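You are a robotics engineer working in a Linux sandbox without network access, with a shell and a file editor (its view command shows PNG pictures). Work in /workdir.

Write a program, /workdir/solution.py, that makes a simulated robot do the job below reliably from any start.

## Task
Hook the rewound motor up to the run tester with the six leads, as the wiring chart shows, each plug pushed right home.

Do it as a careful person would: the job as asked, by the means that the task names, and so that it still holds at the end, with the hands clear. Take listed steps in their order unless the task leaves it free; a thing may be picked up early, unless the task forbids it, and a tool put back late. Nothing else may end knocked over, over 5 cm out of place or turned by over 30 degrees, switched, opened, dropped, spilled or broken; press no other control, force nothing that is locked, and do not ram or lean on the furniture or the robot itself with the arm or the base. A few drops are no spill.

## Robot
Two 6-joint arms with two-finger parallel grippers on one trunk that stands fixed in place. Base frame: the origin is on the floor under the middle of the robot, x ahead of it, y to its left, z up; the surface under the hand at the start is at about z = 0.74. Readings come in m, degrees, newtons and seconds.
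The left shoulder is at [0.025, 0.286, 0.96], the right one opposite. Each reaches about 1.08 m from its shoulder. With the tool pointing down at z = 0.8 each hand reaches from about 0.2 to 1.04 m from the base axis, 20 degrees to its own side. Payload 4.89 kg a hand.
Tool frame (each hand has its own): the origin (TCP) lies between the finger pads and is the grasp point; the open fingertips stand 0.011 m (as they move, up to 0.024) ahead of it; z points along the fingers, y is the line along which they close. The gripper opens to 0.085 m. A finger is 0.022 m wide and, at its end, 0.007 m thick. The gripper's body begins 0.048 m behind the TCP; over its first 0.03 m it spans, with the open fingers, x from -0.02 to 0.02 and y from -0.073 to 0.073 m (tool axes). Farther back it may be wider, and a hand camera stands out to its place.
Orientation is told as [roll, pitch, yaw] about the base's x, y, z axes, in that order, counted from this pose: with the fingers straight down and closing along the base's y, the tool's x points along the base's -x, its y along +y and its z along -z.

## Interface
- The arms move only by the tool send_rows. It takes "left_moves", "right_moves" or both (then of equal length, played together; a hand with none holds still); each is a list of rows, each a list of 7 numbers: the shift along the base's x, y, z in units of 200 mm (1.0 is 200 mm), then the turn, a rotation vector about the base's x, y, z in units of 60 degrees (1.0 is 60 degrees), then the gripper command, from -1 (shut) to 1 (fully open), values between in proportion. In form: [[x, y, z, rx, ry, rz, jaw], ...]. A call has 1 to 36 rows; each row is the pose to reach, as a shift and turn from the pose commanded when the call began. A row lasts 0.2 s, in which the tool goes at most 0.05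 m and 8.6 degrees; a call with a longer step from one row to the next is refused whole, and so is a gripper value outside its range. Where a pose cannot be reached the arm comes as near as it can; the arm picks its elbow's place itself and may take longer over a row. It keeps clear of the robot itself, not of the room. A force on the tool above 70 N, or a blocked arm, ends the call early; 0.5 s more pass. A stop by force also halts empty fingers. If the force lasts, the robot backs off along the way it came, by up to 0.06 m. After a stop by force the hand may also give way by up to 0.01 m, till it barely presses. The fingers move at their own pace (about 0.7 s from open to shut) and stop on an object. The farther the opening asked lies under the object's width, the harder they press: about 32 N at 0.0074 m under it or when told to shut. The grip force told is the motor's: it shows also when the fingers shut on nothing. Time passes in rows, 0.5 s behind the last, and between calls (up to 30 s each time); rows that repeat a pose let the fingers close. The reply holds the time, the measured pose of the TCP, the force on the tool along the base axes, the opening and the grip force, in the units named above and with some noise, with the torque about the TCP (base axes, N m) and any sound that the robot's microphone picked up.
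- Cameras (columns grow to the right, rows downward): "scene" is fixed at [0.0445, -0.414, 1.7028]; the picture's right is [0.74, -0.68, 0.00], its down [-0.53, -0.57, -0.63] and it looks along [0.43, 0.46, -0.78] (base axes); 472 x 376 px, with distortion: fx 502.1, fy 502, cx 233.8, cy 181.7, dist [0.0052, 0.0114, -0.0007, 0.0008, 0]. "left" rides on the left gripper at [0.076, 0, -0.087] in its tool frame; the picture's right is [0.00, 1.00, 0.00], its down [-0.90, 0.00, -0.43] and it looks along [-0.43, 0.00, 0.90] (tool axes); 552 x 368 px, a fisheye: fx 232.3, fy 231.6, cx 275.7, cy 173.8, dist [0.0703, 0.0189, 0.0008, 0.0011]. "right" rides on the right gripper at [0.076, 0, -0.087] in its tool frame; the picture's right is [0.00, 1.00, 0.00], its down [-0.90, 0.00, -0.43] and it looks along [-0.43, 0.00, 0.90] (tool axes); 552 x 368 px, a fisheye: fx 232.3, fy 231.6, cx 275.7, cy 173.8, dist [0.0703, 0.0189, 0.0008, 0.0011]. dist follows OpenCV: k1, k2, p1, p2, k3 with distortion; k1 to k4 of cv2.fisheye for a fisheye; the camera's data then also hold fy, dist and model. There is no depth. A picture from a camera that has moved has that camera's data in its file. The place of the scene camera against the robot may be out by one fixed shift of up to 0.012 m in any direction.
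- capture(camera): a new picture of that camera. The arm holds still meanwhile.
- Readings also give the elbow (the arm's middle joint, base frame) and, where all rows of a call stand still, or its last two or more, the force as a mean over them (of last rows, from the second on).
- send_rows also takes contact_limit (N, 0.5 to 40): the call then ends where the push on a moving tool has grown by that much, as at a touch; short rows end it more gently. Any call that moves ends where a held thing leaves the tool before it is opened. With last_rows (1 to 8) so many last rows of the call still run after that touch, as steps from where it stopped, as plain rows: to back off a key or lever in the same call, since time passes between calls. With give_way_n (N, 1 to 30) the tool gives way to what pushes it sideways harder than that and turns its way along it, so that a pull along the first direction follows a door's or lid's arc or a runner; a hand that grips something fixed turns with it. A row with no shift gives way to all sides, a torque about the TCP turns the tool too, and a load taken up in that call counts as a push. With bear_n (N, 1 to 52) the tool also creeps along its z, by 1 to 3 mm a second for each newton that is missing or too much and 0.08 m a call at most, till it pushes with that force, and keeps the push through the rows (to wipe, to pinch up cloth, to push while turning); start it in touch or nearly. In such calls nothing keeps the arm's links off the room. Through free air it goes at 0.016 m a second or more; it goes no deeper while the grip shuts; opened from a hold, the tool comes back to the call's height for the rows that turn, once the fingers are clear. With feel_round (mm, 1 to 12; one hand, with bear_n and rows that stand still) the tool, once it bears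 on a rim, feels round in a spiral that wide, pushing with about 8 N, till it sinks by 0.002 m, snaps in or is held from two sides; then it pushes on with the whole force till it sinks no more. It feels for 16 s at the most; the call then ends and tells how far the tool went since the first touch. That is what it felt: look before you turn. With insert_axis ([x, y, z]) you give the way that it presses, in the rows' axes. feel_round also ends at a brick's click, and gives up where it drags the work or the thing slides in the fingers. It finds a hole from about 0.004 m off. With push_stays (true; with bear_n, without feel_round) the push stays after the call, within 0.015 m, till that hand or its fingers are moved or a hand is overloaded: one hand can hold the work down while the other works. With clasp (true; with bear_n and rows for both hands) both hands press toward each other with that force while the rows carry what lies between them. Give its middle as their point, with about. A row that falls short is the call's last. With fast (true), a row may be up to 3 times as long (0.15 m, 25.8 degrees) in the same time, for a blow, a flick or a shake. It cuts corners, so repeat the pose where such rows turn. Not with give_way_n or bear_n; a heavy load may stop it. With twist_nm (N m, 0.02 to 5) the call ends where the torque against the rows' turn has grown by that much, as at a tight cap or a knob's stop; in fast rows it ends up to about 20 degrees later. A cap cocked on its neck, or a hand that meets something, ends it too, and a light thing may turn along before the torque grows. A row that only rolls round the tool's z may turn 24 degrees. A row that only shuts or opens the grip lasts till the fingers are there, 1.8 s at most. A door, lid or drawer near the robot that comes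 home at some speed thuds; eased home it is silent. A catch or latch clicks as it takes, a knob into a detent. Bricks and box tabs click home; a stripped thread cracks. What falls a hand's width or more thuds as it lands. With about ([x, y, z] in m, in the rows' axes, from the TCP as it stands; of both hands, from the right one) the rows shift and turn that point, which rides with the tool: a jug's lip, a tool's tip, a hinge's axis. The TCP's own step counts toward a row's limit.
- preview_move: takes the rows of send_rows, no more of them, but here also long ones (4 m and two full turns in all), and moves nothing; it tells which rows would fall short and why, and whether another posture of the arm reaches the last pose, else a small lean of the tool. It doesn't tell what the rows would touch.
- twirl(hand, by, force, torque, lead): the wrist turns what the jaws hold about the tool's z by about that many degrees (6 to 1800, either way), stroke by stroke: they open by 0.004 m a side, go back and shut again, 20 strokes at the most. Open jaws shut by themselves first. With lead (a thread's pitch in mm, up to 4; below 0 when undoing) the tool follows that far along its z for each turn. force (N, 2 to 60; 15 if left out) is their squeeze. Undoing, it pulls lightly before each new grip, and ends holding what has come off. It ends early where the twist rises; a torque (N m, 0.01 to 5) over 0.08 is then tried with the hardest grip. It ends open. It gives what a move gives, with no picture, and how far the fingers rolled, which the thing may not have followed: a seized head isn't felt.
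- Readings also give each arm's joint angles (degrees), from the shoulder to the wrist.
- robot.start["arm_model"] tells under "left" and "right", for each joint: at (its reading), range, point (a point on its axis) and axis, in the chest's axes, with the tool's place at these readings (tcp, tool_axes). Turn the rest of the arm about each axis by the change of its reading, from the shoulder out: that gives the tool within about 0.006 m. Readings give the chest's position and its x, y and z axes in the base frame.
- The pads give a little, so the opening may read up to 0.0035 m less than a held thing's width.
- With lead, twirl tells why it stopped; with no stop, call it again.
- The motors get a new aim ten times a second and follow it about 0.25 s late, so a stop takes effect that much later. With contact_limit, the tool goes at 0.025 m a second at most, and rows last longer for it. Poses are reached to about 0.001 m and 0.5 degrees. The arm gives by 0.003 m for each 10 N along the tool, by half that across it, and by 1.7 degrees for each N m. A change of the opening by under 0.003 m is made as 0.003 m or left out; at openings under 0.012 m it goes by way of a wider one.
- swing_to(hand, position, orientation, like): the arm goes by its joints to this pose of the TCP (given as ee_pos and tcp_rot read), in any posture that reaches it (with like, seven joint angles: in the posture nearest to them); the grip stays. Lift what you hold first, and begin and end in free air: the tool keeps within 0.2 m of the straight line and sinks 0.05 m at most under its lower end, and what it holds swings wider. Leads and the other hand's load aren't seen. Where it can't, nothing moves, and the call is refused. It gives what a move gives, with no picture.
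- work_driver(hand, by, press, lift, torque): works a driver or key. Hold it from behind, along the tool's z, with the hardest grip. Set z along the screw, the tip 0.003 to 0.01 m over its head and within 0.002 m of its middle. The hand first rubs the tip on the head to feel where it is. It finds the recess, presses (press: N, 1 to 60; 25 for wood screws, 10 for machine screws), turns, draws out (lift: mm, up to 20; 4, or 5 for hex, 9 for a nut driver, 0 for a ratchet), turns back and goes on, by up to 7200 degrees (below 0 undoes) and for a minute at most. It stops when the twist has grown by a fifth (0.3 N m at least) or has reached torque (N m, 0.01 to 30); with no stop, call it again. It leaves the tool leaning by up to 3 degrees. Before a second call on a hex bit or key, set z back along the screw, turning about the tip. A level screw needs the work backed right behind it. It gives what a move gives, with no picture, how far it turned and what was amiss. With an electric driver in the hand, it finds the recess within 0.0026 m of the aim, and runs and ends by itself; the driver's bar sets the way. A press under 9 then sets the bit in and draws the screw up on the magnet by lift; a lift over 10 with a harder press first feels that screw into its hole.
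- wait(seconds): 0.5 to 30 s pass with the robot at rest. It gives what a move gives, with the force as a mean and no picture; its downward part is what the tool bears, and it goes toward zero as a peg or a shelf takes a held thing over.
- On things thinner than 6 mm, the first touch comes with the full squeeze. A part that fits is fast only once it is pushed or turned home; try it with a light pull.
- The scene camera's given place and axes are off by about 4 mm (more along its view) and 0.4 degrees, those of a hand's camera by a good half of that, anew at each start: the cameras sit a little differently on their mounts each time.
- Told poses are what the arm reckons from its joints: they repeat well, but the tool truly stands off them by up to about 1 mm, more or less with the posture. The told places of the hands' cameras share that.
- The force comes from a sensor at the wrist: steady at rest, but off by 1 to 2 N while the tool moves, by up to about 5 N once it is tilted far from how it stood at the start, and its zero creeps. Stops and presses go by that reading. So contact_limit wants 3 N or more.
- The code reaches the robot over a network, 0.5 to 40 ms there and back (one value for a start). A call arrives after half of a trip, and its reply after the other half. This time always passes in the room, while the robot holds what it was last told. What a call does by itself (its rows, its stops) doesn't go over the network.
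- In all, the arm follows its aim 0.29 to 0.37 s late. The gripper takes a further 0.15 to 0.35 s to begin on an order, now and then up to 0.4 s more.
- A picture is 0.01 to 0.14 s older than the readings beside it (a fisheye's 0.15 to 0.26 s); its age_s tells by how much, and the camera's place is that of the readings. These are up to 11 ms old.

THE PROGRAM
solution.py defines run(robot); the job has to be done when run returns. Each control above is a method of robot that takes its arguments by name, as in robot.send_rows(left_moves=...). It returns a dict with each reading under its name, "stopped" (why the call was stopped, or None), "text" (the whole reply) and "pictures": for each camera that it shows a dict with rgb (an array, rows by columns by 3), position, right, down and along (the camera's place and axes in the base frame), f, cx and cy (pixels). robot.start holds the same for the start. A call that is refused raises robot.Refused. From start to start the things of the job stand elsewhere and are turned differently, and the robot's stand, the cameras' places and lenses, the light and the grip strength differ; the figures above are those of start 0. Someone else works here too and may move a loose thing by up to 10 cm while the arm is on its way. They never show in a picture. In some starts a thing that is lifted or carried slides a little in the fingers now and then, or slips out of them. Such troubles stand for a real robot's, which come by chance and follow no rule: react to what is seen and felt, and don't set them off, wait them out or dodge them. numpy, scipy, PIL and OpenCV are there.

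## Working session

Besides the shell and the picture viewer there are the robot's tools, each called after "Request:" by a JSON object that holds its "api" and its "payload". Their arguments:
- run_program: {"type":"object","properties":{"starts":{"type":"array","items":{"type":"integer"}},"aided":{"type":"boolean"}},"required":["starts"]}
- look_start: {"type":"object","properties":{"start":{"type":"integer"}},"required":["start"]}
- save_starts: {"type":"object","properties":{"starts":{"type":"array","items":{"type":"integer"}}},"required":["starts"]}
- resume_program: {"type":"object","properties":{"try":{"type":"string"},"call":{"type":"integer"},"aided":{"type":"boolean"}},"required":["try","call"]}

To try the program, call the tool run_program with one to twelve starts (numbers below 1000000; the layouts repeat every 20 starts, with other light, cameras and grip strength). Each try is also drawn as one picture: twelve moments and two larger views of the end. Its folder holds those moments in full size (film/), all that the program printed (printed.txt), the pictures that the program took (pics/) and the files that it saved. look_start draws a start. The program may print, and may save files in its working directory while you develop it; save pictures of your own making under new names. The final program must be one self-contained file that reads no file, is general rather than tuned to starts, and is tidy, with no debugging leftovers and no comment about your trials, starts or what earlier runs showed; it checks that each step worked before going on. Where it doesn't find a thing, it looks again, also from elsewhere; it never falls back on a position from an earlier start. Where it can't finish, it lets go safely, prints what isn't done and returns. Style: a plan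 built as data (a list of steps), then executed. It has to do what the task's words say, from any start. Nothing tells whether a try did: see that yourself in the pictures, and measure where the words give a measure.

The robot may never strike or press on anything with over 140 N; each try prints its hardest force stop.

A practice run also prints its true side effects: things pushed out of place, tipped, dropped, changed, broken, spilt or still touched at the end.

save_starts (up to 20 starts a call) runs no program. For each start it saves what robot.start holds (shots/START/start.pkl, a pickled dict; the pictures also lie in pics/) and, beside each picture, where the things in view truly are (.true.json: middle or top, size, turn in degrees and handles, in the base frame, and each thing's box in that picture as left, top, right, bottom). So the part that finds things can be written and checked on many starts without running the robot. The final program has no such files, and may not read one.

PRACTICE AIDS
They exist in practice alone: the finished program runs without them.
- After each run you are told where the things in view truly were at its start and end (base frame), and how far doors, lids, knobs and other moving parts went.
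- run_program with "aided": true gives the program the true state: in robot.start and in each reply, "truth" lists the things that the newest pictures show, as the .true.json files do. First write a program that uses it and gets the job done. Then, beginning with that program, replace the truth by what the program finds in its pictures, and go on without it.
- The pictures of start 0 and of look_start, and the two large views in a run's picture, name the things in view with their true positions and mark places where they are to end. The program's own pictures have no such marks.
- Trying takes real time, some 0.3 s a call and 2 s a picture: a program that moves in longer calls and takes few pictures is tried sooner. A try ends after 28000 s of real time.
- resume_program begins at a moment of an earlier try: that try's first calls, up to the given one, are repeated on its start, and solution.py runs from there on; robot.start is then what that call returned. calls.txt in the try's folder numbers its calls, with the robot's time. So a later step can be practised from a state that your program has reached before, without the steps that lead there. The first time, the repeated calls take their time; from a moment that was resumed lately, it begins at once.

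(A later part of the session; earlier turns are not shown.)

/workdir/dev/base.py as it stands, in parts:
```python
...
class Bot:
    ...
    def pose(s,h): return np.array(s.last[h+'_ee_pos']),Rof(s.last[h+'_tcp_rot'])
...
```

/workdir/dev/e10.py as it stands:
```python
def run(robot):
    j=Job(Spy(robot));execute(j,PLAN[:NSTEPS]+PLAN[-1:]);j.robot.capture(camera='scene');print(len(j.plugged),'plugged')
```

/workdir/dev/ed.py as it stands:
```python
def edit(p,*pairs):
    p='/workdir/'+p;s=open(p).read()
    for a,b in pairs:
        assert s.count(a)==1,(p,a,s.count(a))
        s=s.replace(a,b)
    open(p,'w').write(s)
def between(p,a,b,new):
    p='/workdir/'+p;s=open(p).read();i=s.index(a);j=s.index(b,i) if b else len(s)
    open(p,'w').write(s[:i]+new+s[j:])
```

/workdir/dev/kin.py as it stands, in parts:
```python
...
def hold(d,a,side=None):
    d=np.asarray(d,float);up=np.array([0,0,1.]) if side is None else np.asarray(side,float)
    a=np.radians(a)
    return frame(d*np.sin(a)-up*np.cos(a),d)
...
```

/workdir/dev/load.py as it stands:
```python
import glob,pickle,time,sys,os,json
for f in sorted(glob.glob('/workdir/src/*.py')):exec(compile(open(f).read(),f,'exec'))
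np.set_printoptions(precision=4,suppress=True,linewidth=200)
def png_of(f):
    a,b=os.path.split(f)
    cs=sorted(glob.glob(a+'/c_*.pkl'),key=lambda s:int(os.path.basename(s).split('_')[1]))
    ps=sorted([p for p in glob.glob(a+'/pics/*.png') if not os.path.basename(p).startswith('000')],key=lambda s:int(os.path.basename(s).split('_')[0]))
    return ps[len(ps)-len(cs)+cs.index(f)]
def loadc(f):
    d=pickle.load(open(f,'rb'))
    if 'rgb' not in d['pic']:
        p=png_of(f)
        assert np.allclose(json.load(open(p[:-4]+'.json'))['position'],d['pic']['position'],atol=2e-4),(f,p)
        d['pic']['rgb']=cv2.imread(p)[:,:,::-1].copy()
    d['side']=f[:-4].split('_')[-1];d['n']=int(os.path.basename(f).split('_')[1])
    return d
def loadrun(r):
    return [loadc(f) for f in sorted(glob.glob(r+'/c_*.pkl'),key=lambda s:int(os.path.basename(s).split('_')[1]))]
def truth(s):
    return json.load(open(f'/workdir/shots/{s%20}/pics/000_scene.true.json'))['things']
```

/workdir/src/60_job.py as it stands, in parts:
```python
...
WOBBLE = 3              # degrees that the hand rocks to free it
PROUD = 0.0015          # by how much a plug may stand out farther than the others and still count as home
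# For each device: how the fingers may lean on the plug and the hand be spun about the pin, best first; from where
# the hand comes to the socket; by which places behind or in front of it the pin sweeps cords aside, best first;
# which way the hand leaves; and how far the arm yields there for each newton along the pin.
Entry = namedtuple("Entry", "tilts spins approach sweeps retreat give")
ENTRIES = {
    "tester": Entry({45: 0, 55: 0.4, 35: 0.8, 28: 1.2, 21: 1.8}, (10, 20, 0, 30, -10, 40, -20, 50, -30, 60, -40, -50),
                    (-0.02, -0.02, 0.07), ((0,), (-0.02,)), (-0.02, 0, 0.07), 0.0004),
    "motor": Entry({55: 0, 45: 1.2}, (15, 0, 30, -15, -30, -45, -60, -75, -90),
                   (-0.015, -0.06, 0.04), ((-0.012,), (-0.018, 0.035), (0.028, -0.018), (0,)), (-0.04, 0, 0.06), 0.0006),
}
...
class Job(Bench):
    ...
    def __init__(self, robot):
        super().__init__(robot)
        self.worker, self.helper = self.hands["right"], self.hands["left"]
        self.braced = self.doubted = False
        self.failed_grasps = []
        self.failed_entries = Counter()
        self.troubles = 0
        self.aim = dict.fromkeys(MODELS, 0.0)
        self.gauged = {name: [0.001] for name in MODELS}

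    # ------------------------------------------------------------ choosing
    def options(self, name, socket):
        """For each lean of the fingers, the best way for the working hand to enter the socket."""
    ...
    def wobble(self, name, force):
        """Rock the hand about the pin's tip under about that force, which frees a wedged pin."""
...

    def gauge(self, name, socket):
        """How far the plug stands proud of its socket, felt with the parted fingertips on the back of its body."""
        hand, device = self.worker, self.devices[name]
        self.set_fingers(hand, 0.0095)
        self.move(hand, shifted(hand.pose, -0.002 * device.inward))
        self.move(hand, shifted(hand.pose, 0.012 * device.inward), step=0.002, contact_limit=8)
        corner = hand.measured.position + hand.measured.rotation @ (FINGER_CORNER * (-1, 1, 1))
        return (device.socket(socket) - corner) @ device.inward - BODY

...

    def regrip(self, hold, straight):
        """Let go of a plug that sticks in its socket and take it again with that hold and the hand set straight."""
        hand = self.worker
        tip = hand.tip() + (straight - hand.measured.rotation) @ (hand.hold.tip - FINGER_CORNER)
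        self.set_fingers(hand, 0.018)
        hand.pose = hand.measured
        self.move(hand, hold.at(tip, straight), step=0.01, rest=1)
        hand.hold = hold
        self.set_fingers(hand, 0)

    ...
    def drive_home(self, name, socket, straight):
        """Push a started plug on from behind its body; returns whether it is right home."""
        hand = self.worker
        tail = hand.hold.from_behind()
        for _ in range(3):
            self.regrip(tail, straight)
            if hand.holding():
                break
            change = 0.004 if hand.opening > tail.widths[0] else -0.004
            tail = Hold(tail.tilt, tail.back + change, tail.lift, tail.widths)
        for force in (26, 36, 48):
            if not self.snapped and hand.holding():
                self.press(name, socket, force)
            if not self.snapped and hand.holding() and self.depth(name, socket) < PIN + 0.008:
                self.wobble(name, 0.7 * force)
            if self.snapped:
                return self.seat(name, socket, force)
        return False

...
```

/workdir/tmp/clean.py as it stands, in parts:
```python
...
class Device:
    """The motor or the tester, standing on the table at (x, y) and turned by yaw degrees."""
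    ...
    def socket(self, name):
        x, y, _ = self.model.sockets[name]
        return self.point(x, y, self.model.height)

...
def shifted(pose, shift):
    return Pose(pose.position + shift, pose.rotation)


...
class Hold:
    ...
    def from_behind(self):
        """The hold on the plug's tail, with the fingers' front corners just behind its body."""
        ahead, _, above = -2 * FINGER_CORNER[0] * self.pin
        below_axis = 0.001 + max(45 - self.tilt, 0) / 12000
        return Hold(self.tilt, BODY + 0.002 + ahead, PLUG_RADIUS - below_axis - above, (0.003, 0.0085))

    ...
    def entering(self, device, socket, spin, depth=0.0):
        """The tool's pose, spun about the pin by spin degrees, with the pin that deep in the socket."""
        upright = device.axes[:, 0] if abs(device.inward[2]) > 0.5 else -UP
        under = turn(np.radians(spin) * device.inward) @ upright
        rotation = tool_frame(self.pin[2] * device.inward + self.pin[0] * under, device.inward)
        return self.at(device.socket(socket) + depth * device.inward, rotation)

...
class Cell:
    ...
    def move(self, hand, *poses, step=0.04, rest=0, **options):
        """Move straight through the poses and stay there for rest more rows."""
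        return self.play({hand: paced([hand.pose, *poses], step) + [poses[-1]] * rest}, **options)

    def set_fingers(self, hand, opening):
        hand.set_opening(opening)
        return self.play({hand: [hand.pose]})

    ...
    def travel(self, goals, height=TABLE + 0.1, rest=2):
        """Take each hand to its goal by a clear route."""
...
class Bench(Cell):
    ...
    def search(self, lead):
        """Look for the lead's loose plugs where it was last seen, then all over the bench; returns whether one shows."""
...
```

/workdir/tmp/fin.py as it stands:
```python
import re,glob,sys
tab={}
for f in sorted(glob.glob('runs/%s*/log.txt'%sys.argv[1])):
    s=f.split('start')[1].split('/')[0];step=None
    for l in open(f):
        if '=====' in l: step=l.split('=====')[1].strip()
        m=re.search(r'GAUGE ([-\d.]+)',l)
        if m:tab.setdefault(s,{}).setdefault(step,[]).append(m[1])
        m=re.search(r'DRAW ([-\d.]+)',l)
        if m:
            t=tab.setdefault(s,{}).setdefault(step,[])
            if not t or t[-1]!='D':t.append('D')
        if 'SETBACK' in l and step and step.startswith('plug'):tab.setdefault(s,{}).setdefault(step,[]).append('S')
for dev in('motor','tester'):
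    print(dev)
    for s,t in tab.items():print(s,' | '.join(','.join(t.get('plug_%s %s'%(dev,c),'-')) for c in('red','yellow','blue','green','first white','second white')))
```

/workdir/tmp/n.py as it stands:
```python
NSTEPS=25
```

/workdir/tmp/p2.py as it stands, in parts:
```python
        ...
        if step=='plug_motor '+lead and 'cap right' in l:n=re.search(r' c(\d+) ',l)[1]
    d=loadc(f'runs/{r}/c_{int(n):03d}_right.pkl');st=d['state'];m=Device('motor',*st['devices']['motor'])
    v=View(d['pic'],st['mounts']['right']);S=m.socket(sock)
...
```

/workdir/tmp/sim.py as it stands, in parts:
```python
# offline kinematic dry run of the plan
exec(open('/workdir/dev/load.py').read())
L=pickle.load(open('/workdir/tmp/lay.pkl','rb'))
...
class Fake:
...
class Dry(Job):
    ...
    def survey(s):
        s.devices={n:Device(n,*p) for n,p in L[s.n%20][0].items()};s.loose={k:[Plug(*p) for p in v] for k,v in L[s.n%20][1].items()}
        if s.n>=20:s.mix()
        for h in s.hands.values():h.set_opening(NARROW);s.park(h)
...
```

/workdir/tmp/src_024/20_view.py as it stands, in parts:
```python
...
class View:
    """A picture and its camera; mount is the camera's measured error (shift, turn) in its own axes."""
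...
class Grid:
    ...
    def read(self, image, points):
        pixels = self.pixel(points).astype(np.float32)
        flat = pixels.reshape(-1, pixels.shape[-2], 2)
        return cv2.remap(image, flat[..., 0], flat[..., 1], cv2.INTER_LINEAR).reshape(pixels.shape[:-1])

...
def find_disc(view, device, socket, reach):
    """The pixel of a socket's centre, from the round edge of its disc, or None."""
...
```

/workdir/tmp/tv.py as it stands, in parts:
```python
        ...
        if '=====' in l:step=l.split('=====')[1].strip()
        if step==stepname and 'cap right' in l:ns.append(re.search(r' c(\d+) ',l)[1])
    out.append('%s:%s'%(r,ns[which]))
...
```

```bash
cd /workdir && python - <<'E'
exec(open('/workdir/dev/ed.py').read())
s=open('src/60_job.py').read()
a=s.index('    def gauge(self');b=s.index('    def regrip(self')
s=s[:a]+'''    def gauge(self, name, socket, straight):
        """How far the plug stands proud of its socket, felt with the parted fingertips on the back of its body."""
        hand, device, closing = self.worker, self.devices[name], straight[:, 1]
        corner = FINGER_CORNER * (-1, 1, 1)
        flush = Pose(device.socket(socket) - BODY * device.inward - straight @ corner, straight)
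        flush = shifted(flush, closing * ((hand.measured.position + (hand.measured.rotation - straight) @ corner
                                           - flush.position) @ closing))
        clear = shifted(flush, -0.005 * device.inward)
        for parted, wide in product((0.009, 0.0083), (0.014, 0.018)):
            self.set_fingers(hand, wide)
            self.move(hand, clear, step=0.01)
            self.set_fingers(hand, parted)
            if 0.008 < hand.opening < 0.0095:
                break
        self.move(hand, shifted(flush, 0.0045 * device.inward), step=0.003, rest=1)
        proud = (flush.position - hand.measured.position + (straight - hand.measured.rotation) @ corner) @ device.inward
        self.move(hand, shifted(flush, -(proud + 0.001) * device.inward))
        return proud

    def seat(self, name, socket, straight, force):
        """Rock on a plug that has snapped in; returns False if it stays proud, as it does with a cord under it."""
        least, most = ENTRIES[name].home
        readings = []
        for share in (0.9, 1.15):
            self.set_fingers(self.worker, 0)
            self.wobble(name, share * force)
            readings.append(self.gauge(name, socket, straight))
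            log("   GAUGE", round(readings[-1] * 1000, 1))
            if least < readings[-1] < most:
                return True
        return max(readings) < most

'''+s[b:]
open('src/60_job.py','w').write(s)
edit('src/60_job.py',
('return self.seat(name, socket, force)','return self.seat(name, socket, straight, force)'),
('        self.gauged = {name: [0.001] for name in MODELS}\n',''),
('PROUD = 0.0015          # by how much a plug may stand out farther than the others and still count as home\n',''),
('''# which way the hand leaves; and how far the arm yields there for each newton along the pin.
Entry = namedtuple("Entry", "tilts spins approach sweeps retreat give")''','''# which way the hand leaves; how far the arm yields there for each newton along the pin; and between which
# heights over its due place the back of a plug is felt when it is home (the tester may give way a little).
Entry = namedtuple("Entry", "tilts spins approach sweeps retreat give home")'''),
('(-0.02, 0, 0.07), 0.0004),','(-0.02, 0, 0.07), 0.0004, (-0.01, 0.002)),'),
('(0,)), (-0.04, 0, 0.06), 0.0006),','(0,)),\n                   (-0.04, 0, 0.06), 0.0006, (-0.003, 0.001)),'))
E
sed -n '/^def find_disc(/,/^def find_discs/p' src/20_view.py
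cat > tmp/af.py <<'E'
exec(open('/workdir/dev/load.py').read())
import re,glob
res={}
for f in sorted(glob.glob('runs/04[01]*/log.txt')):
    L=open(f).read().split('\n');step=None;last={}
    for l in L:
        if '=====' in l:step=l.split('=====')[1].strip()
        if step and step.startswith('plug') and 'cap right' in l:last[step]=re.search(r' c(\d+) ',l)[1]
    for step,n in last.items():
        name=step.split()[0][5:];lead=step.split(' ',1)[1];sock=getattr(LEADS[lead],name)
        d=loadc(f.replace('log.txt',f'c_{int(n):03d}_right.pkl'));st=d['state']
        if (name,sock) not in [tuple(x) for x in st['plugged']]:continue
        m=Device(name,*st['devices'][name]);v=View(d['pic'],st['mounts']['right'])
        res.setdefault((name,sock),[]).append(int(find_disc(v,m,sock,.005) is not None))
for k,v in res.items():print(k,''.join(map(str,v)))
E
python tmp/af.py
```

```text
def find_disc(view, device, socket, reach):
    """The pixel of a socket's centre, from the round edge of its disc, or None."""
    centre, (u, v) = device.socket(socket), device.face_axes
    sight = view.position - centre
    if -sight @ device.inward < 0.17 * np.linalg.norm(sight):
        return None
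    step, half = 0.0004, int((reach + 0.015) / 0.0004)
    ticks = np.arange(-half, half + 1) * step
    patch = view.sample(centre + ticks[None, :, None] * u + ticks[:, None, None] * v)
    patch = cv2.GaussianBlur(patch, (0, 0), 1.0)
    angles = np.linspace(0, 2 * np.pi, 40, endpoint=False)
    spokes = np.column_stack([np.cos(angles), np.sin(angles)])
    colour = device.model.sockets[socket][2]
    if colour != "white":
        image = np.clip(tints(patch)[colour], 0, 1.3)
    else:
        image = patch.min(-1) / (np.percentile(patch.min(-1), 95) + 1)

    def along_spokes(places, radii):
        at = (places[:, None, None] + radii[None, None, :, None] / step * spokes[None, :, None]).astype(np.float32)
        flat = at.reshape(len(places), -1, 2)
        return cv2.remap(image, flat[..., 0], flat[..., 1], cv2.INTER_LINEAR).reshape(at.shape[:-1])

    offsets = np.arange(-reach, reach + 1e-6, 0.0008) / step
    places = half + np.stack(np.meshgrid(offsets, offsets), -1).reshape(-1, 2)
    faint = colour == "white" and device.name == "tester"
    if faint:
        rings = along_spokes(places, np.array([0.001, 0.006]))
        scores = np.sort(rings[..., 1], axis=1)[:, 8] - rings[..., 0].mean(1)
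    else:
        rings = along_spokes(places, DISC_RADIUS + np.array([-0.002, 0.002]))
        scores = np.minimum(rings[..., 0] - rings[..., 1], 0.5).mean(1)
    place = places[np.argmax(scores)]
    if scores.max() < 0.15:
        return None
    radii = np.arange(0.0005, 0.006, 0.0002) if faint else np.arange(0.0062, 0.012, 0.0002)
    for _ in range(2):
        slope = np.gradient(along_spokes(place[None], radii)[0], axis=1) * (1 if faint else -1)
        weights = np.maximum(slope - 0.5 * slope.max(1, keepdims=True), 0) + 1e-9
        edge = weights @ radii / weights.sum(1)
        sharp = slope.max(1) > 0.25 * np.percentile(slope.max(1), 75)
        if sharp.sum() < 24:
            return None
        terms = np.column_stack([spokes, np.ones(len(spokes))])[sharp]
        fit = least_squares(lambda c: (terms @ c - edge[sharp]) / 0.0003, [0, 0, np.median(edge)], loss="cauchy")
        place = place + fit.x[:2] / step
    if (np.abs(fit.fun) < 2).sum() < 24 or abs(fit.x[2] - (0.0026 if faint else DISC_RADIUS)) > 0.0012:
        return None
    x, y = (place - half) * step
    return view.project(centre + x * u + y * v)


def find_discs(view, device, reach):
('tester', 'L1') 1110011110011110
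('motor', 'U') 1001111001111101
('tester', 'L2') 1000110010110110
('motor', 'V') 0010000000100000
('tester', 'L3') 1111111111111111
('motor', 'W') 1101110101101111
('tester', 'PE') 0101011010101101
('motor', 'EARTH') 0000000000100110
('tester', 'T1') 0000000000000000
('motor', 'P1') 0100000110010011
('tester', 'T2') 0000000000000000
('motor', 'P2') 0000110011000100
```

```bash
cd /workdir && sh dev/build.sh dev/e10.py tmp/n.py && cp solution.py tmp/full_043.py && cp src/60_job.py tmp/60_job_043.py && cat > tmp/tg.py <<'E'
exec(open('/workdir/tmp/sim.py').read().split("if __name__")[0])
r=Fake(0);r.step='';j=Dry(r);j.n=0;j.survey();h=j.worker
for name,sock in(('motor','P1'),('tester','T1')):
    o=j.options(name,sock)[0];d=j.devices[name];h.hold=o.hold;st=o.hold.entering(d,sock,o.spin).rotation
    j.travel({h:o.hold.entering(d,sock,o.spin,-.05)});j.move(h,o.hold.entering(d,sock,o.spin,PIN));j.regrip(o.hold.from_behind(),st)
    p=h.pose.position.copy();print(j.seat(name,sock,st,26),j.gauge(name,sock,st),(h.pose.position-p)@d.axes,(h.tip()-d.socket(sock))@d.axes,OUT)
    j.move(h,shifted(h.pose,-.06*d.inward));h.hold=None
E
python tmp/tg.py
```

```text
1849 solution.py
True -0.004499999999999951 [-0.001   0.0003 -0.0055] [-0.001   0.0003 -0.0215] []
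True -0.004499999999999988 [ 0.0055 -0.0026  0.0015] [ 0.0215 -0.0026  0.0015] []
```

Request:
{"api": "run_program", "payload": {"starts": [109,97,100,94,113,63,65,66]}}

```text
start 109: the program ran to its end; ended at 2663 s after 1931 calls; force stops 0; side effects: test lead5 a on the floor; test lead5 b on the floor; picture: runs/043_start109/film.png
truly, at the start (base frame, m): red lead middle [0.39, -0.232, 0.742]; red plug middle [0.417, -0.084, 0.746], turned 162.0 degrees; red plug middle [0.455, -0.096, 0.746], turned -17.0 degrees; yellow lead middle [0.264, 0.22, 0.73]; yellow plug middle [0.342, 0.095, 0.746], turned 27.0 degrees; yellow plug middle [0.305, 0.076, 0.746], turned 27.0 degrees; blue lead middle [0.616, -0.359, 0.742]; blue plug middle [0.466, -0.342, 0.746], turned -104.0 degrees; blue plug middle [0.476, -0.303, 0.746], turned 77.0 degrees; green lead middle [0.465, 0.154, 0.742]; green plug middle [0.465, 0.003, 0.746], turned -31.0 degrees; green plug middle [0.431, 0.023, 0.746], turned 150.0 degrees; white lead middle [0.281, -0.243, 0.74]; white plug middle [0.312, -0.095, 0.746], turned -20.0 degrees; white plug middle [0.35, -0.108, 0.746], turned -20.0 degrees; white lead middle [0.531, 0.388, 0.742]
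truly, at the end (base frame, m): red lead middle [0.461, 0.154, 0.813]; red plug middle [0.493, 0.012, 0.792], turned 92.0 degrees; red plug middle [0.522, 0.216, 0.902], turned 8.0 degrees; yellow lead middle [0.46, 0.11, 0.815]; yellow plug middle [0.494, -0.024, 0.792], turned 92.0 degrees; yellow plug middle [0.527, 0.175, 0.902], turned 10.0 degrees; blue lead middle [0.461, 0.084, 0.816]; blue plug middle [0.496, -0.06, 0.792], turned 89.0 degrees; blue plug middle [0.533, 0.133, 0.902], turned 13.0 degrees; green lead middle [0.532, 0.065, 0.857]; green plug middle [0.497, -0.096, 0.792], turned 89.0 degrees; green plug middle [0.568, 0.222, 0.902], turned -17.0 degrees; white lead middle [0.222, -0.364, 0.004]; white lead middle [0.492, 0.012, 0.846]; white plug middle [0.499, -0.167, 0.792], turned 91.0 degrees; white plug middle [0.578, 0.139, 0.902], turned -33.0 degrees
Not done: plug_tester first white: the fingers did not get the lead
Not done: plug_motor first white: its other end is not in the tester
10 plugged

start 97: the program ran to its end; ended at 1595 s after 1152 calls; force stops 1, the hardest at 70 N; side effects: none; picture: runs/043_start97/film.png
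truly, at the start (base frame, m): red lead middle [0.442, -0.302, 0.743]; red plug middle [0.465, -0.161, 0.746], turned -179.0 degrees; red plug middle [0.48, -0.151, 0.746], turned 170.0 degrees; yellow lead middle [0.413, 0.174, 0.742]; yellow plug middle [0.401, 0.023, 0.746], turned -12.0 degrees; yellow plug middle [0.362, 0.032, 0.746], turned 169.0 degrees; blue lead middle [0.656, -0.405, 0.742]; blue plug middle [0.54, -0.502, 0.746], turned -58.0 degrees; blue plug middle [0.518, -0.468, 0.746], turned 123.0 degrees; green lead middle [0.476, 0.125, 0.742]; green plug middle [0.497, -0.025, 0.746], turned 0.0 degrees; green plug middle [0.457, -0.025, 0.746], turned -179.0 degrees; white lead middle [0.416, -0.217, 0.743]; white plug middle [0.384, -0.072, 0.746], turned -169.0 degrees; white plug middle [0.407, -0.067, 0.746], turned -171.0 degrees; white lead middle [0.571, 0.455, 0.742]
truly, at the end (base frame, m): red lead middle [0.53, 0.091, 0.82]; red plug middle [0.565, -0.035, 0.792], turned 137.0 degrees; red plug middle [0.587, 0.185, 0.902], turned -9.0 degrees; yellow lead middle [0.521, 0.055, 0.82]; yellow plug middle [0.558, -0.07, 0.792], turned -99.0 degrees; yellow plug middle [0.582, 0.143, 0.902], turned -10.0 degrees; blue lead middle [0.512, 0.036, 0.813]; blue plug middle [0.551, -0.106, 0.792], turned -100.0 degrees; blue plug middle [0.577, 0.102, 0.902], turned -11.0 degrees; green lead middle [0.562, 0.032, 0.86]; green plug middle [0.543, -0.141, 0.792], turned 78.0 degrees; green plug middle [0.632, 0.18, 0.902], turned -171.0 degrees; white lead middle [0.574, -0.023, 0.852]; white plug middle [0.536, -0.176, 0.792], turned 78.0 degrees; white plug middle [0.627, 0.138, 0.902], turned -124.0 degrees; white lead middle [0.551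, -0.034, 0.848]
12 plugged

start 100: the program ran to its end; ended at 1467 s after 1121 calls; force stops 0; side effects: none; picture: runs/043_start100/film.png
truly, at the start (base frame, m): red lead middle [0.455, -0.227, 0.743]; red plug middle [0.393, -0.089, 0.746], turned 16.0 degrees; red plug middle [0.431, -0.077, 0.746], turned -165.0 degrees; yellow lead middle [0.382, 0.259, 0.743]; yellow plug middle [0.337, 0.119, 0.746], turned 34.0 degrees; yellow plug middle [0.316, 0.122, 0.746], turned 164.0 degrees; blue lead middle [0.61, -0.378, 0.742]; blue plug middle [0.46, -0.392, 0.746], turned -93.0 degrees; blue plug middle [0.461, -0.352, 0.746], turned 89.0 degrees; green lead middle [0.406, 0.149, 0.743]; green plug middle [0.455, 0.005, 0.746], turned 10.0 degrees; green plug middle [0.416, 0.001, 0.746], turned 9.0 degrees; white lead middle [0.399, -0.128, 0.742]; white plug middle [0.322, 0.002, 0.746], turned -157.0 degrees; white plug middle [0.358, 0.018, 0.746], turned 25.0 degrees; white lead middle [0.478, 0.408, 0.742]
truly, at the end (base frame, m): red lead middle [0.47, 0.118, 0.839]; red plug middle [0.527, 0.232, 0.902], turned -21.0 degrees; red plug middle [0.494, 0.001, 0.792], turned 98.0 degrees; yellow lead middle [0.445, 0.084, 0.816]; yellow plug middle [0.502, -0.034, 0.792], turned 101.0 degrees; yellow plug middle [0.524, 0.19, 0.902], turned -24.0 degrees; blue lead middle [0.522, 0.047, 0.823]; blue plug middle [0.51, -0.069, 0.792], turned 102.0 degrees; blue plug middle [0.521, 0.148, 0.902], turned 0.0 degrees; green lead middle [0.529, 0.051, 0.855]; green plug middle [0.518, -0.104, 0.792], turned 103.0 degrees; green plug middle [0.573, 0.229, 0.902], turned 10.0 degrees; white lead middle [0.534, 0.017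, 0.872]; white plug middle [0.57, 0.187, 0.902], turned 13.0 degrees; white plug middle [0.527, -0.139, 0.792], turned 103.0 degrees; white lead middle [0.533, -0.02, 0.868]
12 plugged

start 94: the program ran to its end; ended at 1914 s after 1372 calls; force stops 0; side effects: none; picture: runs/043_start94/film.png
truly, at the start (base frame, m): red lead middle [0.465, -0.207, 0.742]; red plug middle [0.414, -0.064, 0.746], turned -168.0 degrees; red plug middle [0.453, -0.056, 0.746], turned 13.0 degrees; yellow lead middle [0.338, 0.226, 0.742]; yellow plug middle [0.364, 0.077, 0.746], turned 2.0 degrees; yellow plug middle [0.324, 0.076, 0.746], turned -177.0 degrees; blue lead middle [0.638, -0.387, 0.742]; blue plug middle [0.506, -0.459, 0.746], turned -69.0 degrees; blue plug middle [0.492, -0.422, 0.746], turned 112.0 degrees; green lead middle [0.444, 0.17, 0.742]; green plug middle [0.453, 0.019, 0.746], turned -4.0 degrees; green plug middle [0.413, 0.022, 0.746], turned 177.0 degrees; white lead middle [0.303, -0.179, 0.742]; white plug middle [0.325, -0.029, 0.746], turned 164.0 degrees; white plug middle [0.364, -0.04, 0.746], turned -15.0 degrees; white lead middle [0.525, 0.349, 0.742]
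truly, at the end (base frame, m): red lead middle [0.467, 0.084, 0.815]; red plug middle [0.473, -0.06, 0.792], turned 102.0 degrees; red plug middle [0.537, 0.174, 0.902], turned 12.0 degrees; yellow lead middle [0.454, 0.051, 0.823]; yellow plug middle [0.481, -0.095, 0.792], turned -77.0 degrees; yellow plug middle [0.544, 0.133, 0.902], turned -128.0 degrees; blue lead middle [0.487, 0.004, 0.818]; blue plug middle [0.485, -0.131, 0.792], turned -77.0 degrees; blue plug middle [0.551, 0.091, 0.902], turned 11.0 degrees; green lead middle [0.532, -0.012, 0.881]; green plug middle [0.496, -0.166, 0.792], turned -78.0 degrees; green plug middle [0.582, 0.182, 0.902], turned -31.0 degrees; white lead middle [0.529, -0.035, 0.875]; white plug middle [0.59, 0.14, 0.902], turned 27.0 degrees; white plug middle [0.504, -0.201, 0.792], turned 102.0 degrees; white lead middle [0.515, -0.06, 0.863]
12 plugged

start 113: the program ran to its end; ended at 1250 s after 898 calls; force stops 0; side effects: none; picture: runs/043_start113/film.png
truly, at the start (base frame, m): red lead middle [0.493, -0.173, 0.742]; red plug middle [0.448, -0.037, 0.746], turned -155.0 degrees; red plug middle [0.484, -0.02, 0.746], turned 26.0 degrees; yellow lead middle [0.298, 0.256, 0.742]; yellow plug middle [0.357, 0.117, 0.746], turned 15.0 degrees; yellow plug middle [0.318, 0.106, 0.746], turned -164.0 degrees; blue lead middle [0.672, -0.379, 0.742]; blue plug middle [0.522, -0.358, 0.746], turned -106.0 degrees; blue plug middle [0.533, -0.32, 0.746], turned 75.0 degrees; green lead middle [0.418, 0.199, 0.742]; green plug middle [0.466, 0.056, 0.746], turned 11.0 degrees; green plug middle [0.427, 0.048, 0.746], turned -168.0 degrees; white lead middle [0.305, -0.229, 0.742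]; white plug middle [0.309, -0.078, 0.746], turned 171.0 degrees; white plug middle [0.348, -0.084, 0.746], turned -8.0 degrees; white lead middle [0.644, 0.518, 0.742]
truly, at the end (base frame, m): red lead middle [0.491, 0.148, 0.814]; red plug middle [0.538, 0.001, 0.792], turned 79.0 degrees; red plug middle [0.545, 0.198, 0.902], turned -6.0 degrees; yellow lead middle [0.487, 0.113, 0.814]; yellow plug middle [0.533, -0.034, 0.792], turned 81.0 degrees; yellow plug middle [0.546, 0.156, 0.902], turned -124.0 degrees; blue lead middle [0.487, 0.082, 0.826]; blue plug middle [0.527, -0.07, 0.792], turned 81.0 degrees; blue plug middle [0.547, 0.114, 0.902], turned -11.0 degrees; green lead middle [0.551, 0.038, 0.866]; green plug middle [0.591, 0.199, 0.902], turned 74.0 degrees; green plug middle [0.522, -0.106, 0.792], turned -98.0 degrees; white lead middle [0.546, 0.011, 0.867]; white plug middle [0.592, 0.157, 0.902], turned 18.0 degrees; white plug middle [0.517, -0.141, 0.792], turned 81.0 degrees; white lead middle [0.51, -0.003, 0.841]
12 plugged

start 63: the program ran to its end; ended at 1298 s after 945 calls; force stops 0; side effects: none; picture: runs/043_start63/film.png
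truly, at the start (base frame, m): red lead middle [0.516, -0.192, 0.744]; red plug middle [0.506, -0.07, 0.746], turned -149.0 degrees; red plug middle [0.54, -0.05, 0.746], turned -150.0 degrees; yellow lead middle [0.427, 0.245, 0.742]; yellow plug middle [0.454, 0.096, 0.746], turned 2.0 degrees; yellow plug middle [0.414, 0.095, 0.746], turned -177.0 degrees; blue lead middle [0.587, -0.378, 0.742]; blue plug middle [0.44, -0.412, 0.746], turned -84.0 degrees; blue plug middle [0.437, -0.373, 0.746], turned 86.0 degrees; green lead middle [0.574, 0.177, 0.742]; green plug middle [0.541, 0.029, 0.746], turned -20.0 degrees; green plug middle [0.504, 0.043, 0.746], turned 161.0 degrees; white lead middle [0.541, -0.283, 0.744]; white plug middle [0.434, -0.175, 0.746], turned -146.0 degrees; white plug middle [0.466, -0.154, 0.746], turned -96.0 degrees; white lead middle [0.664, 0.448, 0.742]
truly, at the end (base frame, m): red lead middle [0.584, 0.08, 0.832]; red plug middle [0.63, -0.041, 0.792], turned 84.0 degrees; red plug middle [0.659, 0.172, 0.902], turned 173.0 degrees; yellow lead middle [0.588, 0.065, 0.815]; yellow plug middle [0.627, -0.076, 0.792], turned 83.0 degrees; yellow plug middle [0.655, 0.13, 0.902], turned -20.0 degrees; blue lead middle [0.588, 0.033, 0.813]; blue plug middle [0.624, -0.112, 0.792], turned -92.0 degrees; blue plug middle [0.651, 0.088, 0.902], turned -153.0 degrees; green lead middle [0.652, 0.009, 0.865]; green plug middle [0.705, 0.167, 0.902], turned -4.0 degrees; green plug middle [0.621, -0.148, 0.792], turned -95.0 degrees; white lead middle [0.639, -0.026, 0.872]; white plug middle [0.618, -0.184, 0.792], turned 86.0 degrees; white plug middle [0.701, 0.126, 0.902], turned -46.0 degrees; white lead middle [0.614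, -0.044, 0.841]
12 plugged

start 65: the program ran to its end; ended at 1107 s after 829 calls; force stops 0; side effects: none; picture: runs/043_start65/film.png
truly, at the start (base frame, m): red lead middle [0.527, -0.291, 0.742]; red plug middle [0.51, -0.141, 0.746], turned 179.0 degrees; red plug middle [0.55, -0.142, 0.746], turned 0.0 degrees; yellow lead middle [0.33, 0.14, 0.74]; yellow plug middle [0.403, 0.008, 0.746], turned 22.0 degrees; yellow plug middle [0.365, -0.007, 0.746], turned 22.0 degrees; blue lead middle [0.65, -0.452, 0.742]; blue plug middle [0.5, -0.462, 0.746], turned -94.0 degrees; blue plug middle [0.502, -0.423, 0.746], turned 87.0 degrees; green lead middle [0.518, 0.148, 0.742]; green plug middle [0.507, -0.003, 0.746], turned -12.0 degrees; green plug middle [0.468, 0.005, 0.746], turned 169.0 degrees; white lead middle [0.395, -0.236, 0.742]; white plug middle [0.384, -0.085, 0.746], turned 176.0 degrees; white plug middle [0.424, -0.088, 0.746], turned -3.0 degrees; white lead middle [0.563, 0.371, 0.742]
truly, at the end (base frame, m): red lead middle [0.551, 0.076, 0.817]; red plug middle [0.587, -0.086, 0.792], turned 88.0 degrees; red plug middle [0.598, 0.128, 0.902], turned -5.0 degrees; yellow lead middle [0.536, -0.004, 0.816]; yellow plug middle [0.586, -0.122, 0.792], turned 88.0 degrees; yellow plug middle [0.592, 0.086, 0.902], turned -15.0 degrees; blue lead middle [0.537, -0.024, 0.813]; blue plug middle [0.585, -0.158, 0.792], turned -79.0 degrees; blue plug middle [0.586, 0.044, 0.902], turned -11.0 degrees; green lead middle [0.608, -0.037, 0.864]; green plug middle [0.644, 0.121, 0.902], turned 7.0 degrees; green plug middle [0.584, -0.194, 0.792], turned 88.0 degrees; white lead middle [0.597, -0.077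, 0.866]; white plug middle [0.638, 0.079, 0.902], turned -4.0 degrees; white plug middle [0.584, -0.23, 0.792], turned 88.0 degrees; white lead middle [0.612, -0.117, 0.865]
12 plugged

start 66: the program ran to its end; ended at 1266 s after 949 calls; force stops 0; side effects: none; picture: runs/043_start66/film.png
truly, at the start (base frame, m): red lead middle [0.503, -0.219, 0.742]; red plug middle [0.553, -0.077, 0.746], turned 152.0 degrees; red plug middle [0.59, -0.094, 0.746], turned -28.0 degrees; yellow lead middle [0.519, 0.238, 0.745]; yellow plug middle [0.517, 0.09, 0.746], turned -7.0 degrees; yellow plug middle [0.477, 0.094, 0.746], turned 174.0 degrees; blue lead middle [0.656, -0.372, 0.742]; blue plug middle [0.515, -0.428, 0.746], turned -76.0 degrees; blue plug middle [0.506, -0.39, 0.746], turned 105.0 degrees; green lead middle [0.433, 0.125, 0.742]; green plug middle [0.504, -0.008, 0.746], turned 20.0 degrees; green plug middle [0.466, -0.022, 0.746], turned -159.0 degrees; white lead middle [0.41, -0.269, 0.742]; white plug middle [0.427, -0.116, 0.746], turned 169.0 degrees; white plug middle [0.464, -0.132, 0.746], turned -17.0 degrees; white lead middle [0.664, 0.43, 0.742]
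truly, at the end (base frame, m): red lead middle [0.571, 0.044, 0.821]; red plug middle [0.656, 0.123, 0.902], turned 146.0 degrees; red plug middle [0.637, -0.092, 0.792], turned -77.0 degrees; yellow lead middle [0.602, 0.035, 0.818]; yellow plug middle [0.634, -0.128, 0.792], turned 85.0 degrees; yellow plug middle [0.658, 0.081, 0.902], turned -7.0 degrees; blue lead middle [0.611, -0.088, 0.835]; blue plug middle [0.661, 0.039, 0.902], turned -4.0 degrees; blue plug middle [0.631, -0.164, 0.792], turned -94.0 degrees; green lead middle [0.604, -0.03, 0.85]; green plug middle [0.628, -0.2, 0.792], turned 85.0 degrees; green plug middle [0.702, 0.126, 0.902], turned -128.0 degrees; white lead middle [0.656, -0.078, 0.869]; white plug middle [0.704, 0.084, 0.902], turned -14.0 degrees; white plug middle [0.625, -0.235, 0.792], turned 85.0 degrees; white lead middle [0.622, -0.095, 0.85]
12 plugged
```

```bash
cd /workdir && python tmp/fin.py 043; python dev/sum.py 043 | cut -c1-420; python tmp/p2.py "second white" P2 043_start109 043_start97 043_start100 043_start94 043_start113 043_start63 043_start65 043_start66
```

```text
motor
100 -0.3 | 0.2 | 0.0 | -0.0 | -0.1 | 3.5,3.0,D,-0.2
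109 0.5 | 0.1 | 0.3 | -0.0 | S,S,S,S,S,S,S,S,S,S,S,S,S,S,S,S | S,-0.2
113 0.1 | -0.4 | -0.5 | -0.9 | -0.2 | -0.3
63 -4.7,-0.5 | 0.2 | -0.1 | 0.2 | -0.3 | 0.3
65 0.2 | 0.2 | -0.1 | -0.2 | -0.0 | 0.0
66 S,-4.6,-0.4 | -0.6 | -0.1 | -0.4 | -0.7 | -0.3
94 0.1 | 0.1 | -0.1 | 0.2 | 0.4 | 0.2
97 0.3 | -0.0 | 0.3 | 0.2 | 0.3 | S,-0.6
tester
100 -2.3 | S,-1.3 | -1.2 | S,S,-1.9 | -2.9 | -2.7
109 0.9 | -0.6 | 0.9 | S,S,S,S,S,0.7 | S,S,S,S,S,S,S,S,S,S,S,S,S,S,S,S | S,S,-0.1
113 -2.3 | -2.2 | -1.6 | -2.0 | -2.3 | -2.6
63 -1.4 | -0.6 | -1.0 | -0.4 | -0.6 | -1.6
65 -0.6 | 0.6 | 0.5 | 0.2 | -0.0 | -1.5
66 -2.9 | -1.0 | -1.5 | -1.4 | -1.8 | -1.9
94 0.3 | S,1.3 | 1.0 | S,S,3.2,2.9,D,2.6,2.5,D,S,S,S,1.0 | 0.4 | S,0.8
97 -0.2 | -0.1 | 0.4 | S,-1.6 | S,-0.6 | -0.7
## 043_start100
  183 tester yellow: 200 fingers did not get lead
  473 tester green: 476 B | 526 no plug of lead can be taken | 566 fingers did not get lead | 567 B
## 043_start109
  469 tester green: 469 B | 472 TOW | 492 fingers did not get lead | 493 B | 496 TOW | 520 fingers did not get lead | 521 B | 521 TOW | 536 fingers did not get lead | 537 B | 537 TOW | 552 fingers did not get lead | 553 B | 553 TOW | 599 B | 599 TOW | 638 no plug of lead can be taken
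  781 tester w1: 781 B | 786 TOW | 803 no part of lead can be taken | 840 B | 840 TOW | 857 no part of lead can be taken | 901 B | 901 TOW | 925 no part of lead can be taken | 964 B | 964 TOW | 980 fingers did not get lead | 1019 B | 1019 TOW | 1039 no part of lead can be taken | 1074 B | 1074 TOW | 1097 no part of lead can be taken | 1139 B | 1139 TOW | 1157 no part of lead can be taken | 1190 B | 1190 TOW | 1211 no
  1220 tester w2: 1220 B | 1220 TOW | 1240 fingers did not get lead | 1241 B | 1241 TOW | 1258 no part of lead can be taken | 1259 B
  1360 motor w2: 1397 plug did not go home
  1478 tester w1: 1517 B | 1517 TOW | 1546 fingers did not get lead | 1579 B | 1579 TOW | 1592 fingers did not get lead | 1629 B | 1629 TOW | 1643 fingers did not get lead | 1680 B | 1680 TOW | 1696 fingers did not get lead | 1741 B | 1741 TOW | 1761 fingers did not get lead | 1794 B | 1794 TOW | 1810 fingers did not get lead | 1855 B | 1855 TOW | 1869 fingers did not get lead | 1906 B | 1906 TOW | 1919 fingers did n
## 043_start113
## 043_start63
  111 motor red: 130 B
## 043_start65
## 043_start66
  127 motor red: 147 lead slipped out of fingers
## 043_start94
  175 tester yellow: 188 lead slipped out of fingers
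  462 tester green: 465 B | 468 TOW | 509 B | 526 fingers did not get lead | 529 right hand did not arrive | 530 B | 533 TOW | 568 B | 573 TOW | 779 plug did not go home | 805 cord is caught | 814 B | 864 unsupported operand type(s) for -: NoneType and float CRASH  ...                     ~~~~~~~~~~~~^^^^^^^^\n  File "solution.py", line 554, in forward\n    for i, change in enumerate(joints - self.home):\n           
  939 motor green: 950 B x2
  1216 tester w2: 1231 lead slipped out of fingers
## 043_start97
  45 tester red: 45 B | 50 TOW
  469 tester green: 472 B | 488 cord is caught
  632 tester w1: 635 B | 638 TOW | 675 B | 680 TOW | 765 plug did not go home
  1014 motor w2: 1067 plug did not go home
```

View /workdir/tmp/m.png

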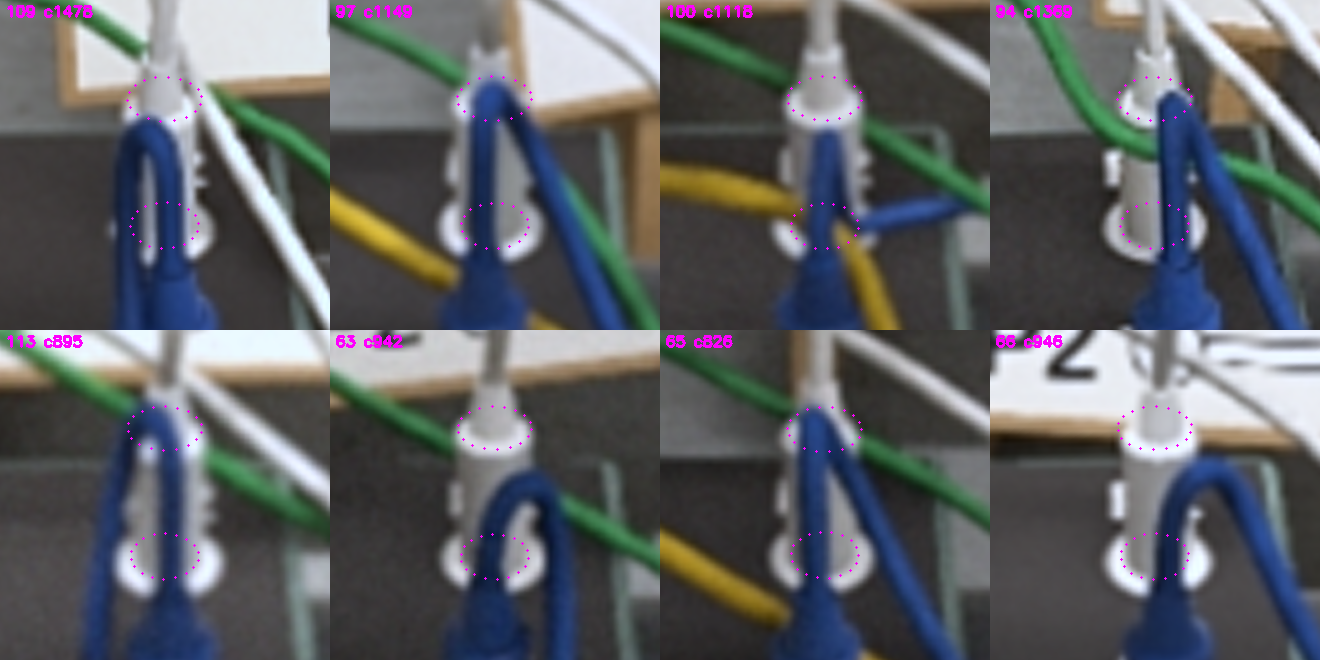

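```bash
cd /workdir; grep -n "=====\|GAUGE\|SETBACK\|cap \|recheck\|DRAW" runs/043_start94/log.txt | awk -F'[ ]+' '{print}' | sed 's/^[0-9]*:\[ *[0-9]*s //; s/ t=[0-9.]*\] */ /' | awk '{n=substr($1,2)+0} n>=330 && n<=945' | cut -c1-110 | tr '\n' ';' | cut -c1-3500; echo; grep -n "=====\|SETBACK\|cap \|TOW\|cord \|grasp " runs/043_start109/log.txt | sed 's/^[0-9]*:\[ *[0-9]*s //; s/ t=[0-9.]*\] */ /' | awk '{n=substr($1,2)+0} n>=465 && n<=790' | cut -c1-100 | tr '\n' ';' | cut -c1-4000; echo; grep -B4 -A2 "70 N\|above" runs/043_start97/log.txt | cut -c1-260 | head -12
```

```text
c332 cap right;c339 cap right;c352 cap scene;c355 cap right;c355 recheck ['L3', 'PE', 'T1', 'T2'] 4 [ 0.1213 -0.0779 -0.0317];c362 cap right;c362 recheck ['L3', 'PE', 'T1', 'T2'] 4 [-0.1612 -0.1174 -0.001 ];c365 cap right;c394 GAUGE 1.0;c397 cap right;c398 ===== plug_motor blue;c404 cap left;c409 cap right;c416 cap right;c432 cap right;c459 GAUGE -0.1;c462 cap right;c462 ===== plug_tester green;c465 cap right;c468 cap right;c473 cap left;c482 cap right;c496 cap scene;c506 cap right;c509 cap right;c512 cap right;c526 SETBACK ('green',) the fingers did not get the lead ;c527 cap scene;c527 ===== plug_tester green;c529 SETBACK ('green',) the right hand did not arrive ;c530 cap scene;c530 ===== plug_tester green;c533 cap right;c536 cap right;c543 cap right;c557 cap scene;c568 cap right;c573 cap left;c578 cap right;c585 cap right;c600 cap scene;c610 cap right;c613 cap right;c616 cap right;c623 cap right;c634 cap scene;c637 cap right;c637 recheck ['PE'] 1 [ 3.8361 -9.7071  0.2431];c644 cap right;c644 recheck ['T1'] 1 [ 2.2979 -0.3701  1.1739];c647 cap right;c681 GAUGE 3.2;c695 GAUGE 2.9;c696 cap right;c701 DRAW 11.7;c703 DRAW 10.2;c705 DRAW 7.9;c707 DRAW 4.4;c709 DRAW -3.8;c714 cap right;c717 cap right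;c750 GAUGE 2.6;c764 GAUGE 2.5;c765 cap right;c770 DRAW 11.9;c772 DRAW 10.0;c774 DRAW 7.9;c776 DRAW 4.8;c778 DRAW -2.1;c779 SETBACK ('green',) the plug did not go home ;c780 cap scene;c789 ===== plug_tester green;c794 cap right;c801 cap right;c803 cap right;c805 SETBACK ('green',) the cord is caught ;c806 cap scene;c814 ===== plug_tester green;c817 cap right;c824 cap right;c840 cap right;c847 cap right;c849 cap right;c860 cap scene;c863 cap right;c863 recheck ['PE', 'T1', 'T2'] 3 [-2.3883 -0.4893  3.0026];c864 SETBACK ('green',) unsupported operand type(s) for -: 'NoneType' and 'float' CRASH 'Traceback (most recen;c865 cap scene;c873 ===== plug_tester green;c876 cap right;c883 cap right;c885 cap right;c895 cap scene;c898 cap right;c898 recheck ['PE', 'T1', 'T2'] 3 [-0.2872 -0.0845  0.2421];c905 cap right;c905 recheck ['PE', 'T1'] 2 [-0.1755  0.0388  0.0642];c908 cap right;c935 GAUGE 1.0;c938 cap right;c939 ===== plug_motor green;c945 cap left;

c469 cap right;c469 ===== plug_tester green;c472 cap right;c472 grasp right 19.22 [0.4338 0.0263] -122 tilt 5 spin 0 skew -40 (np.float32(2.0038126), 0.0033);c472 TOW;c475 cap right;c475 cord right [0.45  0.045 0.746] 2 None;c475 cord left [0.45  0.045 0.746] 2 None;c478 cap right;c478 cord right [0.495 0.07  0.746] 4 (np.float64(6.04), -50, Plug(colour='green', centre=array([0.4;c492 SETBACK ('green',) the fingers did not get the lead ;c493 cap scene;c493 ===== plug_tester green;c496 cap right;c496 grasp right 7.45 [0.4415 0.0403] -122 tilt 5 spin 0 skew -30 (np.float32(0.5192227), 0.0033);c496 TOW;c499 cap right;c499 cord right [0.425 0.025 0.746] 0 None;c499 cord left [0.425 0.025 0.746] 0 None;c502 cap right;c502 cord right [0.49  0.055 0.746] 0 None;c502 cord left [0.49  0.055 0.746] 0 None;c505 cap right;c505 cord right [0.49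  0.105 0.746] 0 None;c505 cord left [0.49  0.105 0.746] 0 None;c510 cap left;c510 cord right [0.43  0.21  0.746] 4 (np.float64(4.78), -50, Plug(colour='green', centre=array([0.4;c520 SETBACK ('green',) the fingers did not get the lead ;c521 cap scene;c521 ===== plug_tester green;c521 TOW;c526 cap left;c526 cord right [0.435 0.25  0.746] 4 (np.float64(6.23), -50, Plug(colour='green', centre=array([0.4;c536 SETBACK ('green',) the fingers did not get the lead ;c537 cap scene;c537 ===== plug_tester green;c537 TOW;c542 cap left;c542 cord right [0.44  0.255 0.746] 6 (np.float64(5.48), -50, Plug(colour='green', centre=array([0.4;c552 SETBACK ('green',) the fingers did not get the lead ;c553 cap scene;c553 ===== plug_tester green;c553 TOW;c558 cap left;c558 cord right [0.44  0.255 0.746] 4 (np.float64(2.33), -25, Plug(colour='green', centre=array([0.4;c567 cap right;c582 cap scene;c592 cap right;c595 cap right;c599 cap right;c599 TOW;c602 cap right;c602 cord right [ 0.345 -0.045  0.746] 12 (np.float64(-0.91), 0, Plug(colour='green', centre=array([;c609 cap right;c623 cap scene;c634 cap right;c638 cap right;c638 SETBACK ('green',) no plug of the lead can be taken ;c639 cap scene;c639 ===== plug_tester green;c643 cap right;c646 cap right;c646 grasp right 1.13 [ 0.4591 -0.3131] -109 tilt 45 spin 10 skew 20 (np.float32(0.0), 0);c653 cap right;c664 cap scene;c667 cap right;c674 cap right;c677 cap right;c710 cap right;c711 ===== plug_motor green;c717 cap left;c722 cap right;c722 grasp right 1.93 [ 0.4534 -0.4087] -58 tilt 55 spin 0 skew -10 (np.float32(0.0), 0);c729 cap right;c746 cap right;c781 cap right;c781 ===== plug_tester first white;c786 cap left;c786 TOW;

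[ 2632s c756 t=1045.2]   send R1 p=[0.5181, -0.1762, 0.8204] r=[-11.4, 36.3, 160.6] F=[-13.6, 1.7, 5.6] o=0.0116  
[ 2632s c756 t=1045.2]    tip [19.2 -0.7  4.5] 12.2
[ 2638s c757 t=1046.0]   send R1 p=[0.5186, -0.1765, 0.8209] r=[-11.5, 36.3, 160.7] F=[-13.1, 3.2, 4.5] o=0.0116  
[ 2638s c757 t=1046.0]    tip [19.7 -0.7  5. ] 12.0
[ 2646s c758 t=1047.3]   send R1 p=[0.5193, -0.1772, 0.8212] r=[-11.5, 36.3, 160.7] F=[-2.0, 1.5, 0.3] o=0.0116  ['stopped in row 1 (right hand): the force on the tool passed its limit at 70 N (the readings are from after the stop); the commanded pose is now t
[ 2646s c758 t=1047.3]    tip [20.6 -1.3  5.3] 0.8
[ 2651s c759 t=1048.2]   send R1 p=[0.5204, -0.1774, 0.8222] r=[-11.5, 36.2, 160.8] F=[-10.3, 1.6, 3.0] o=0.0116  
```

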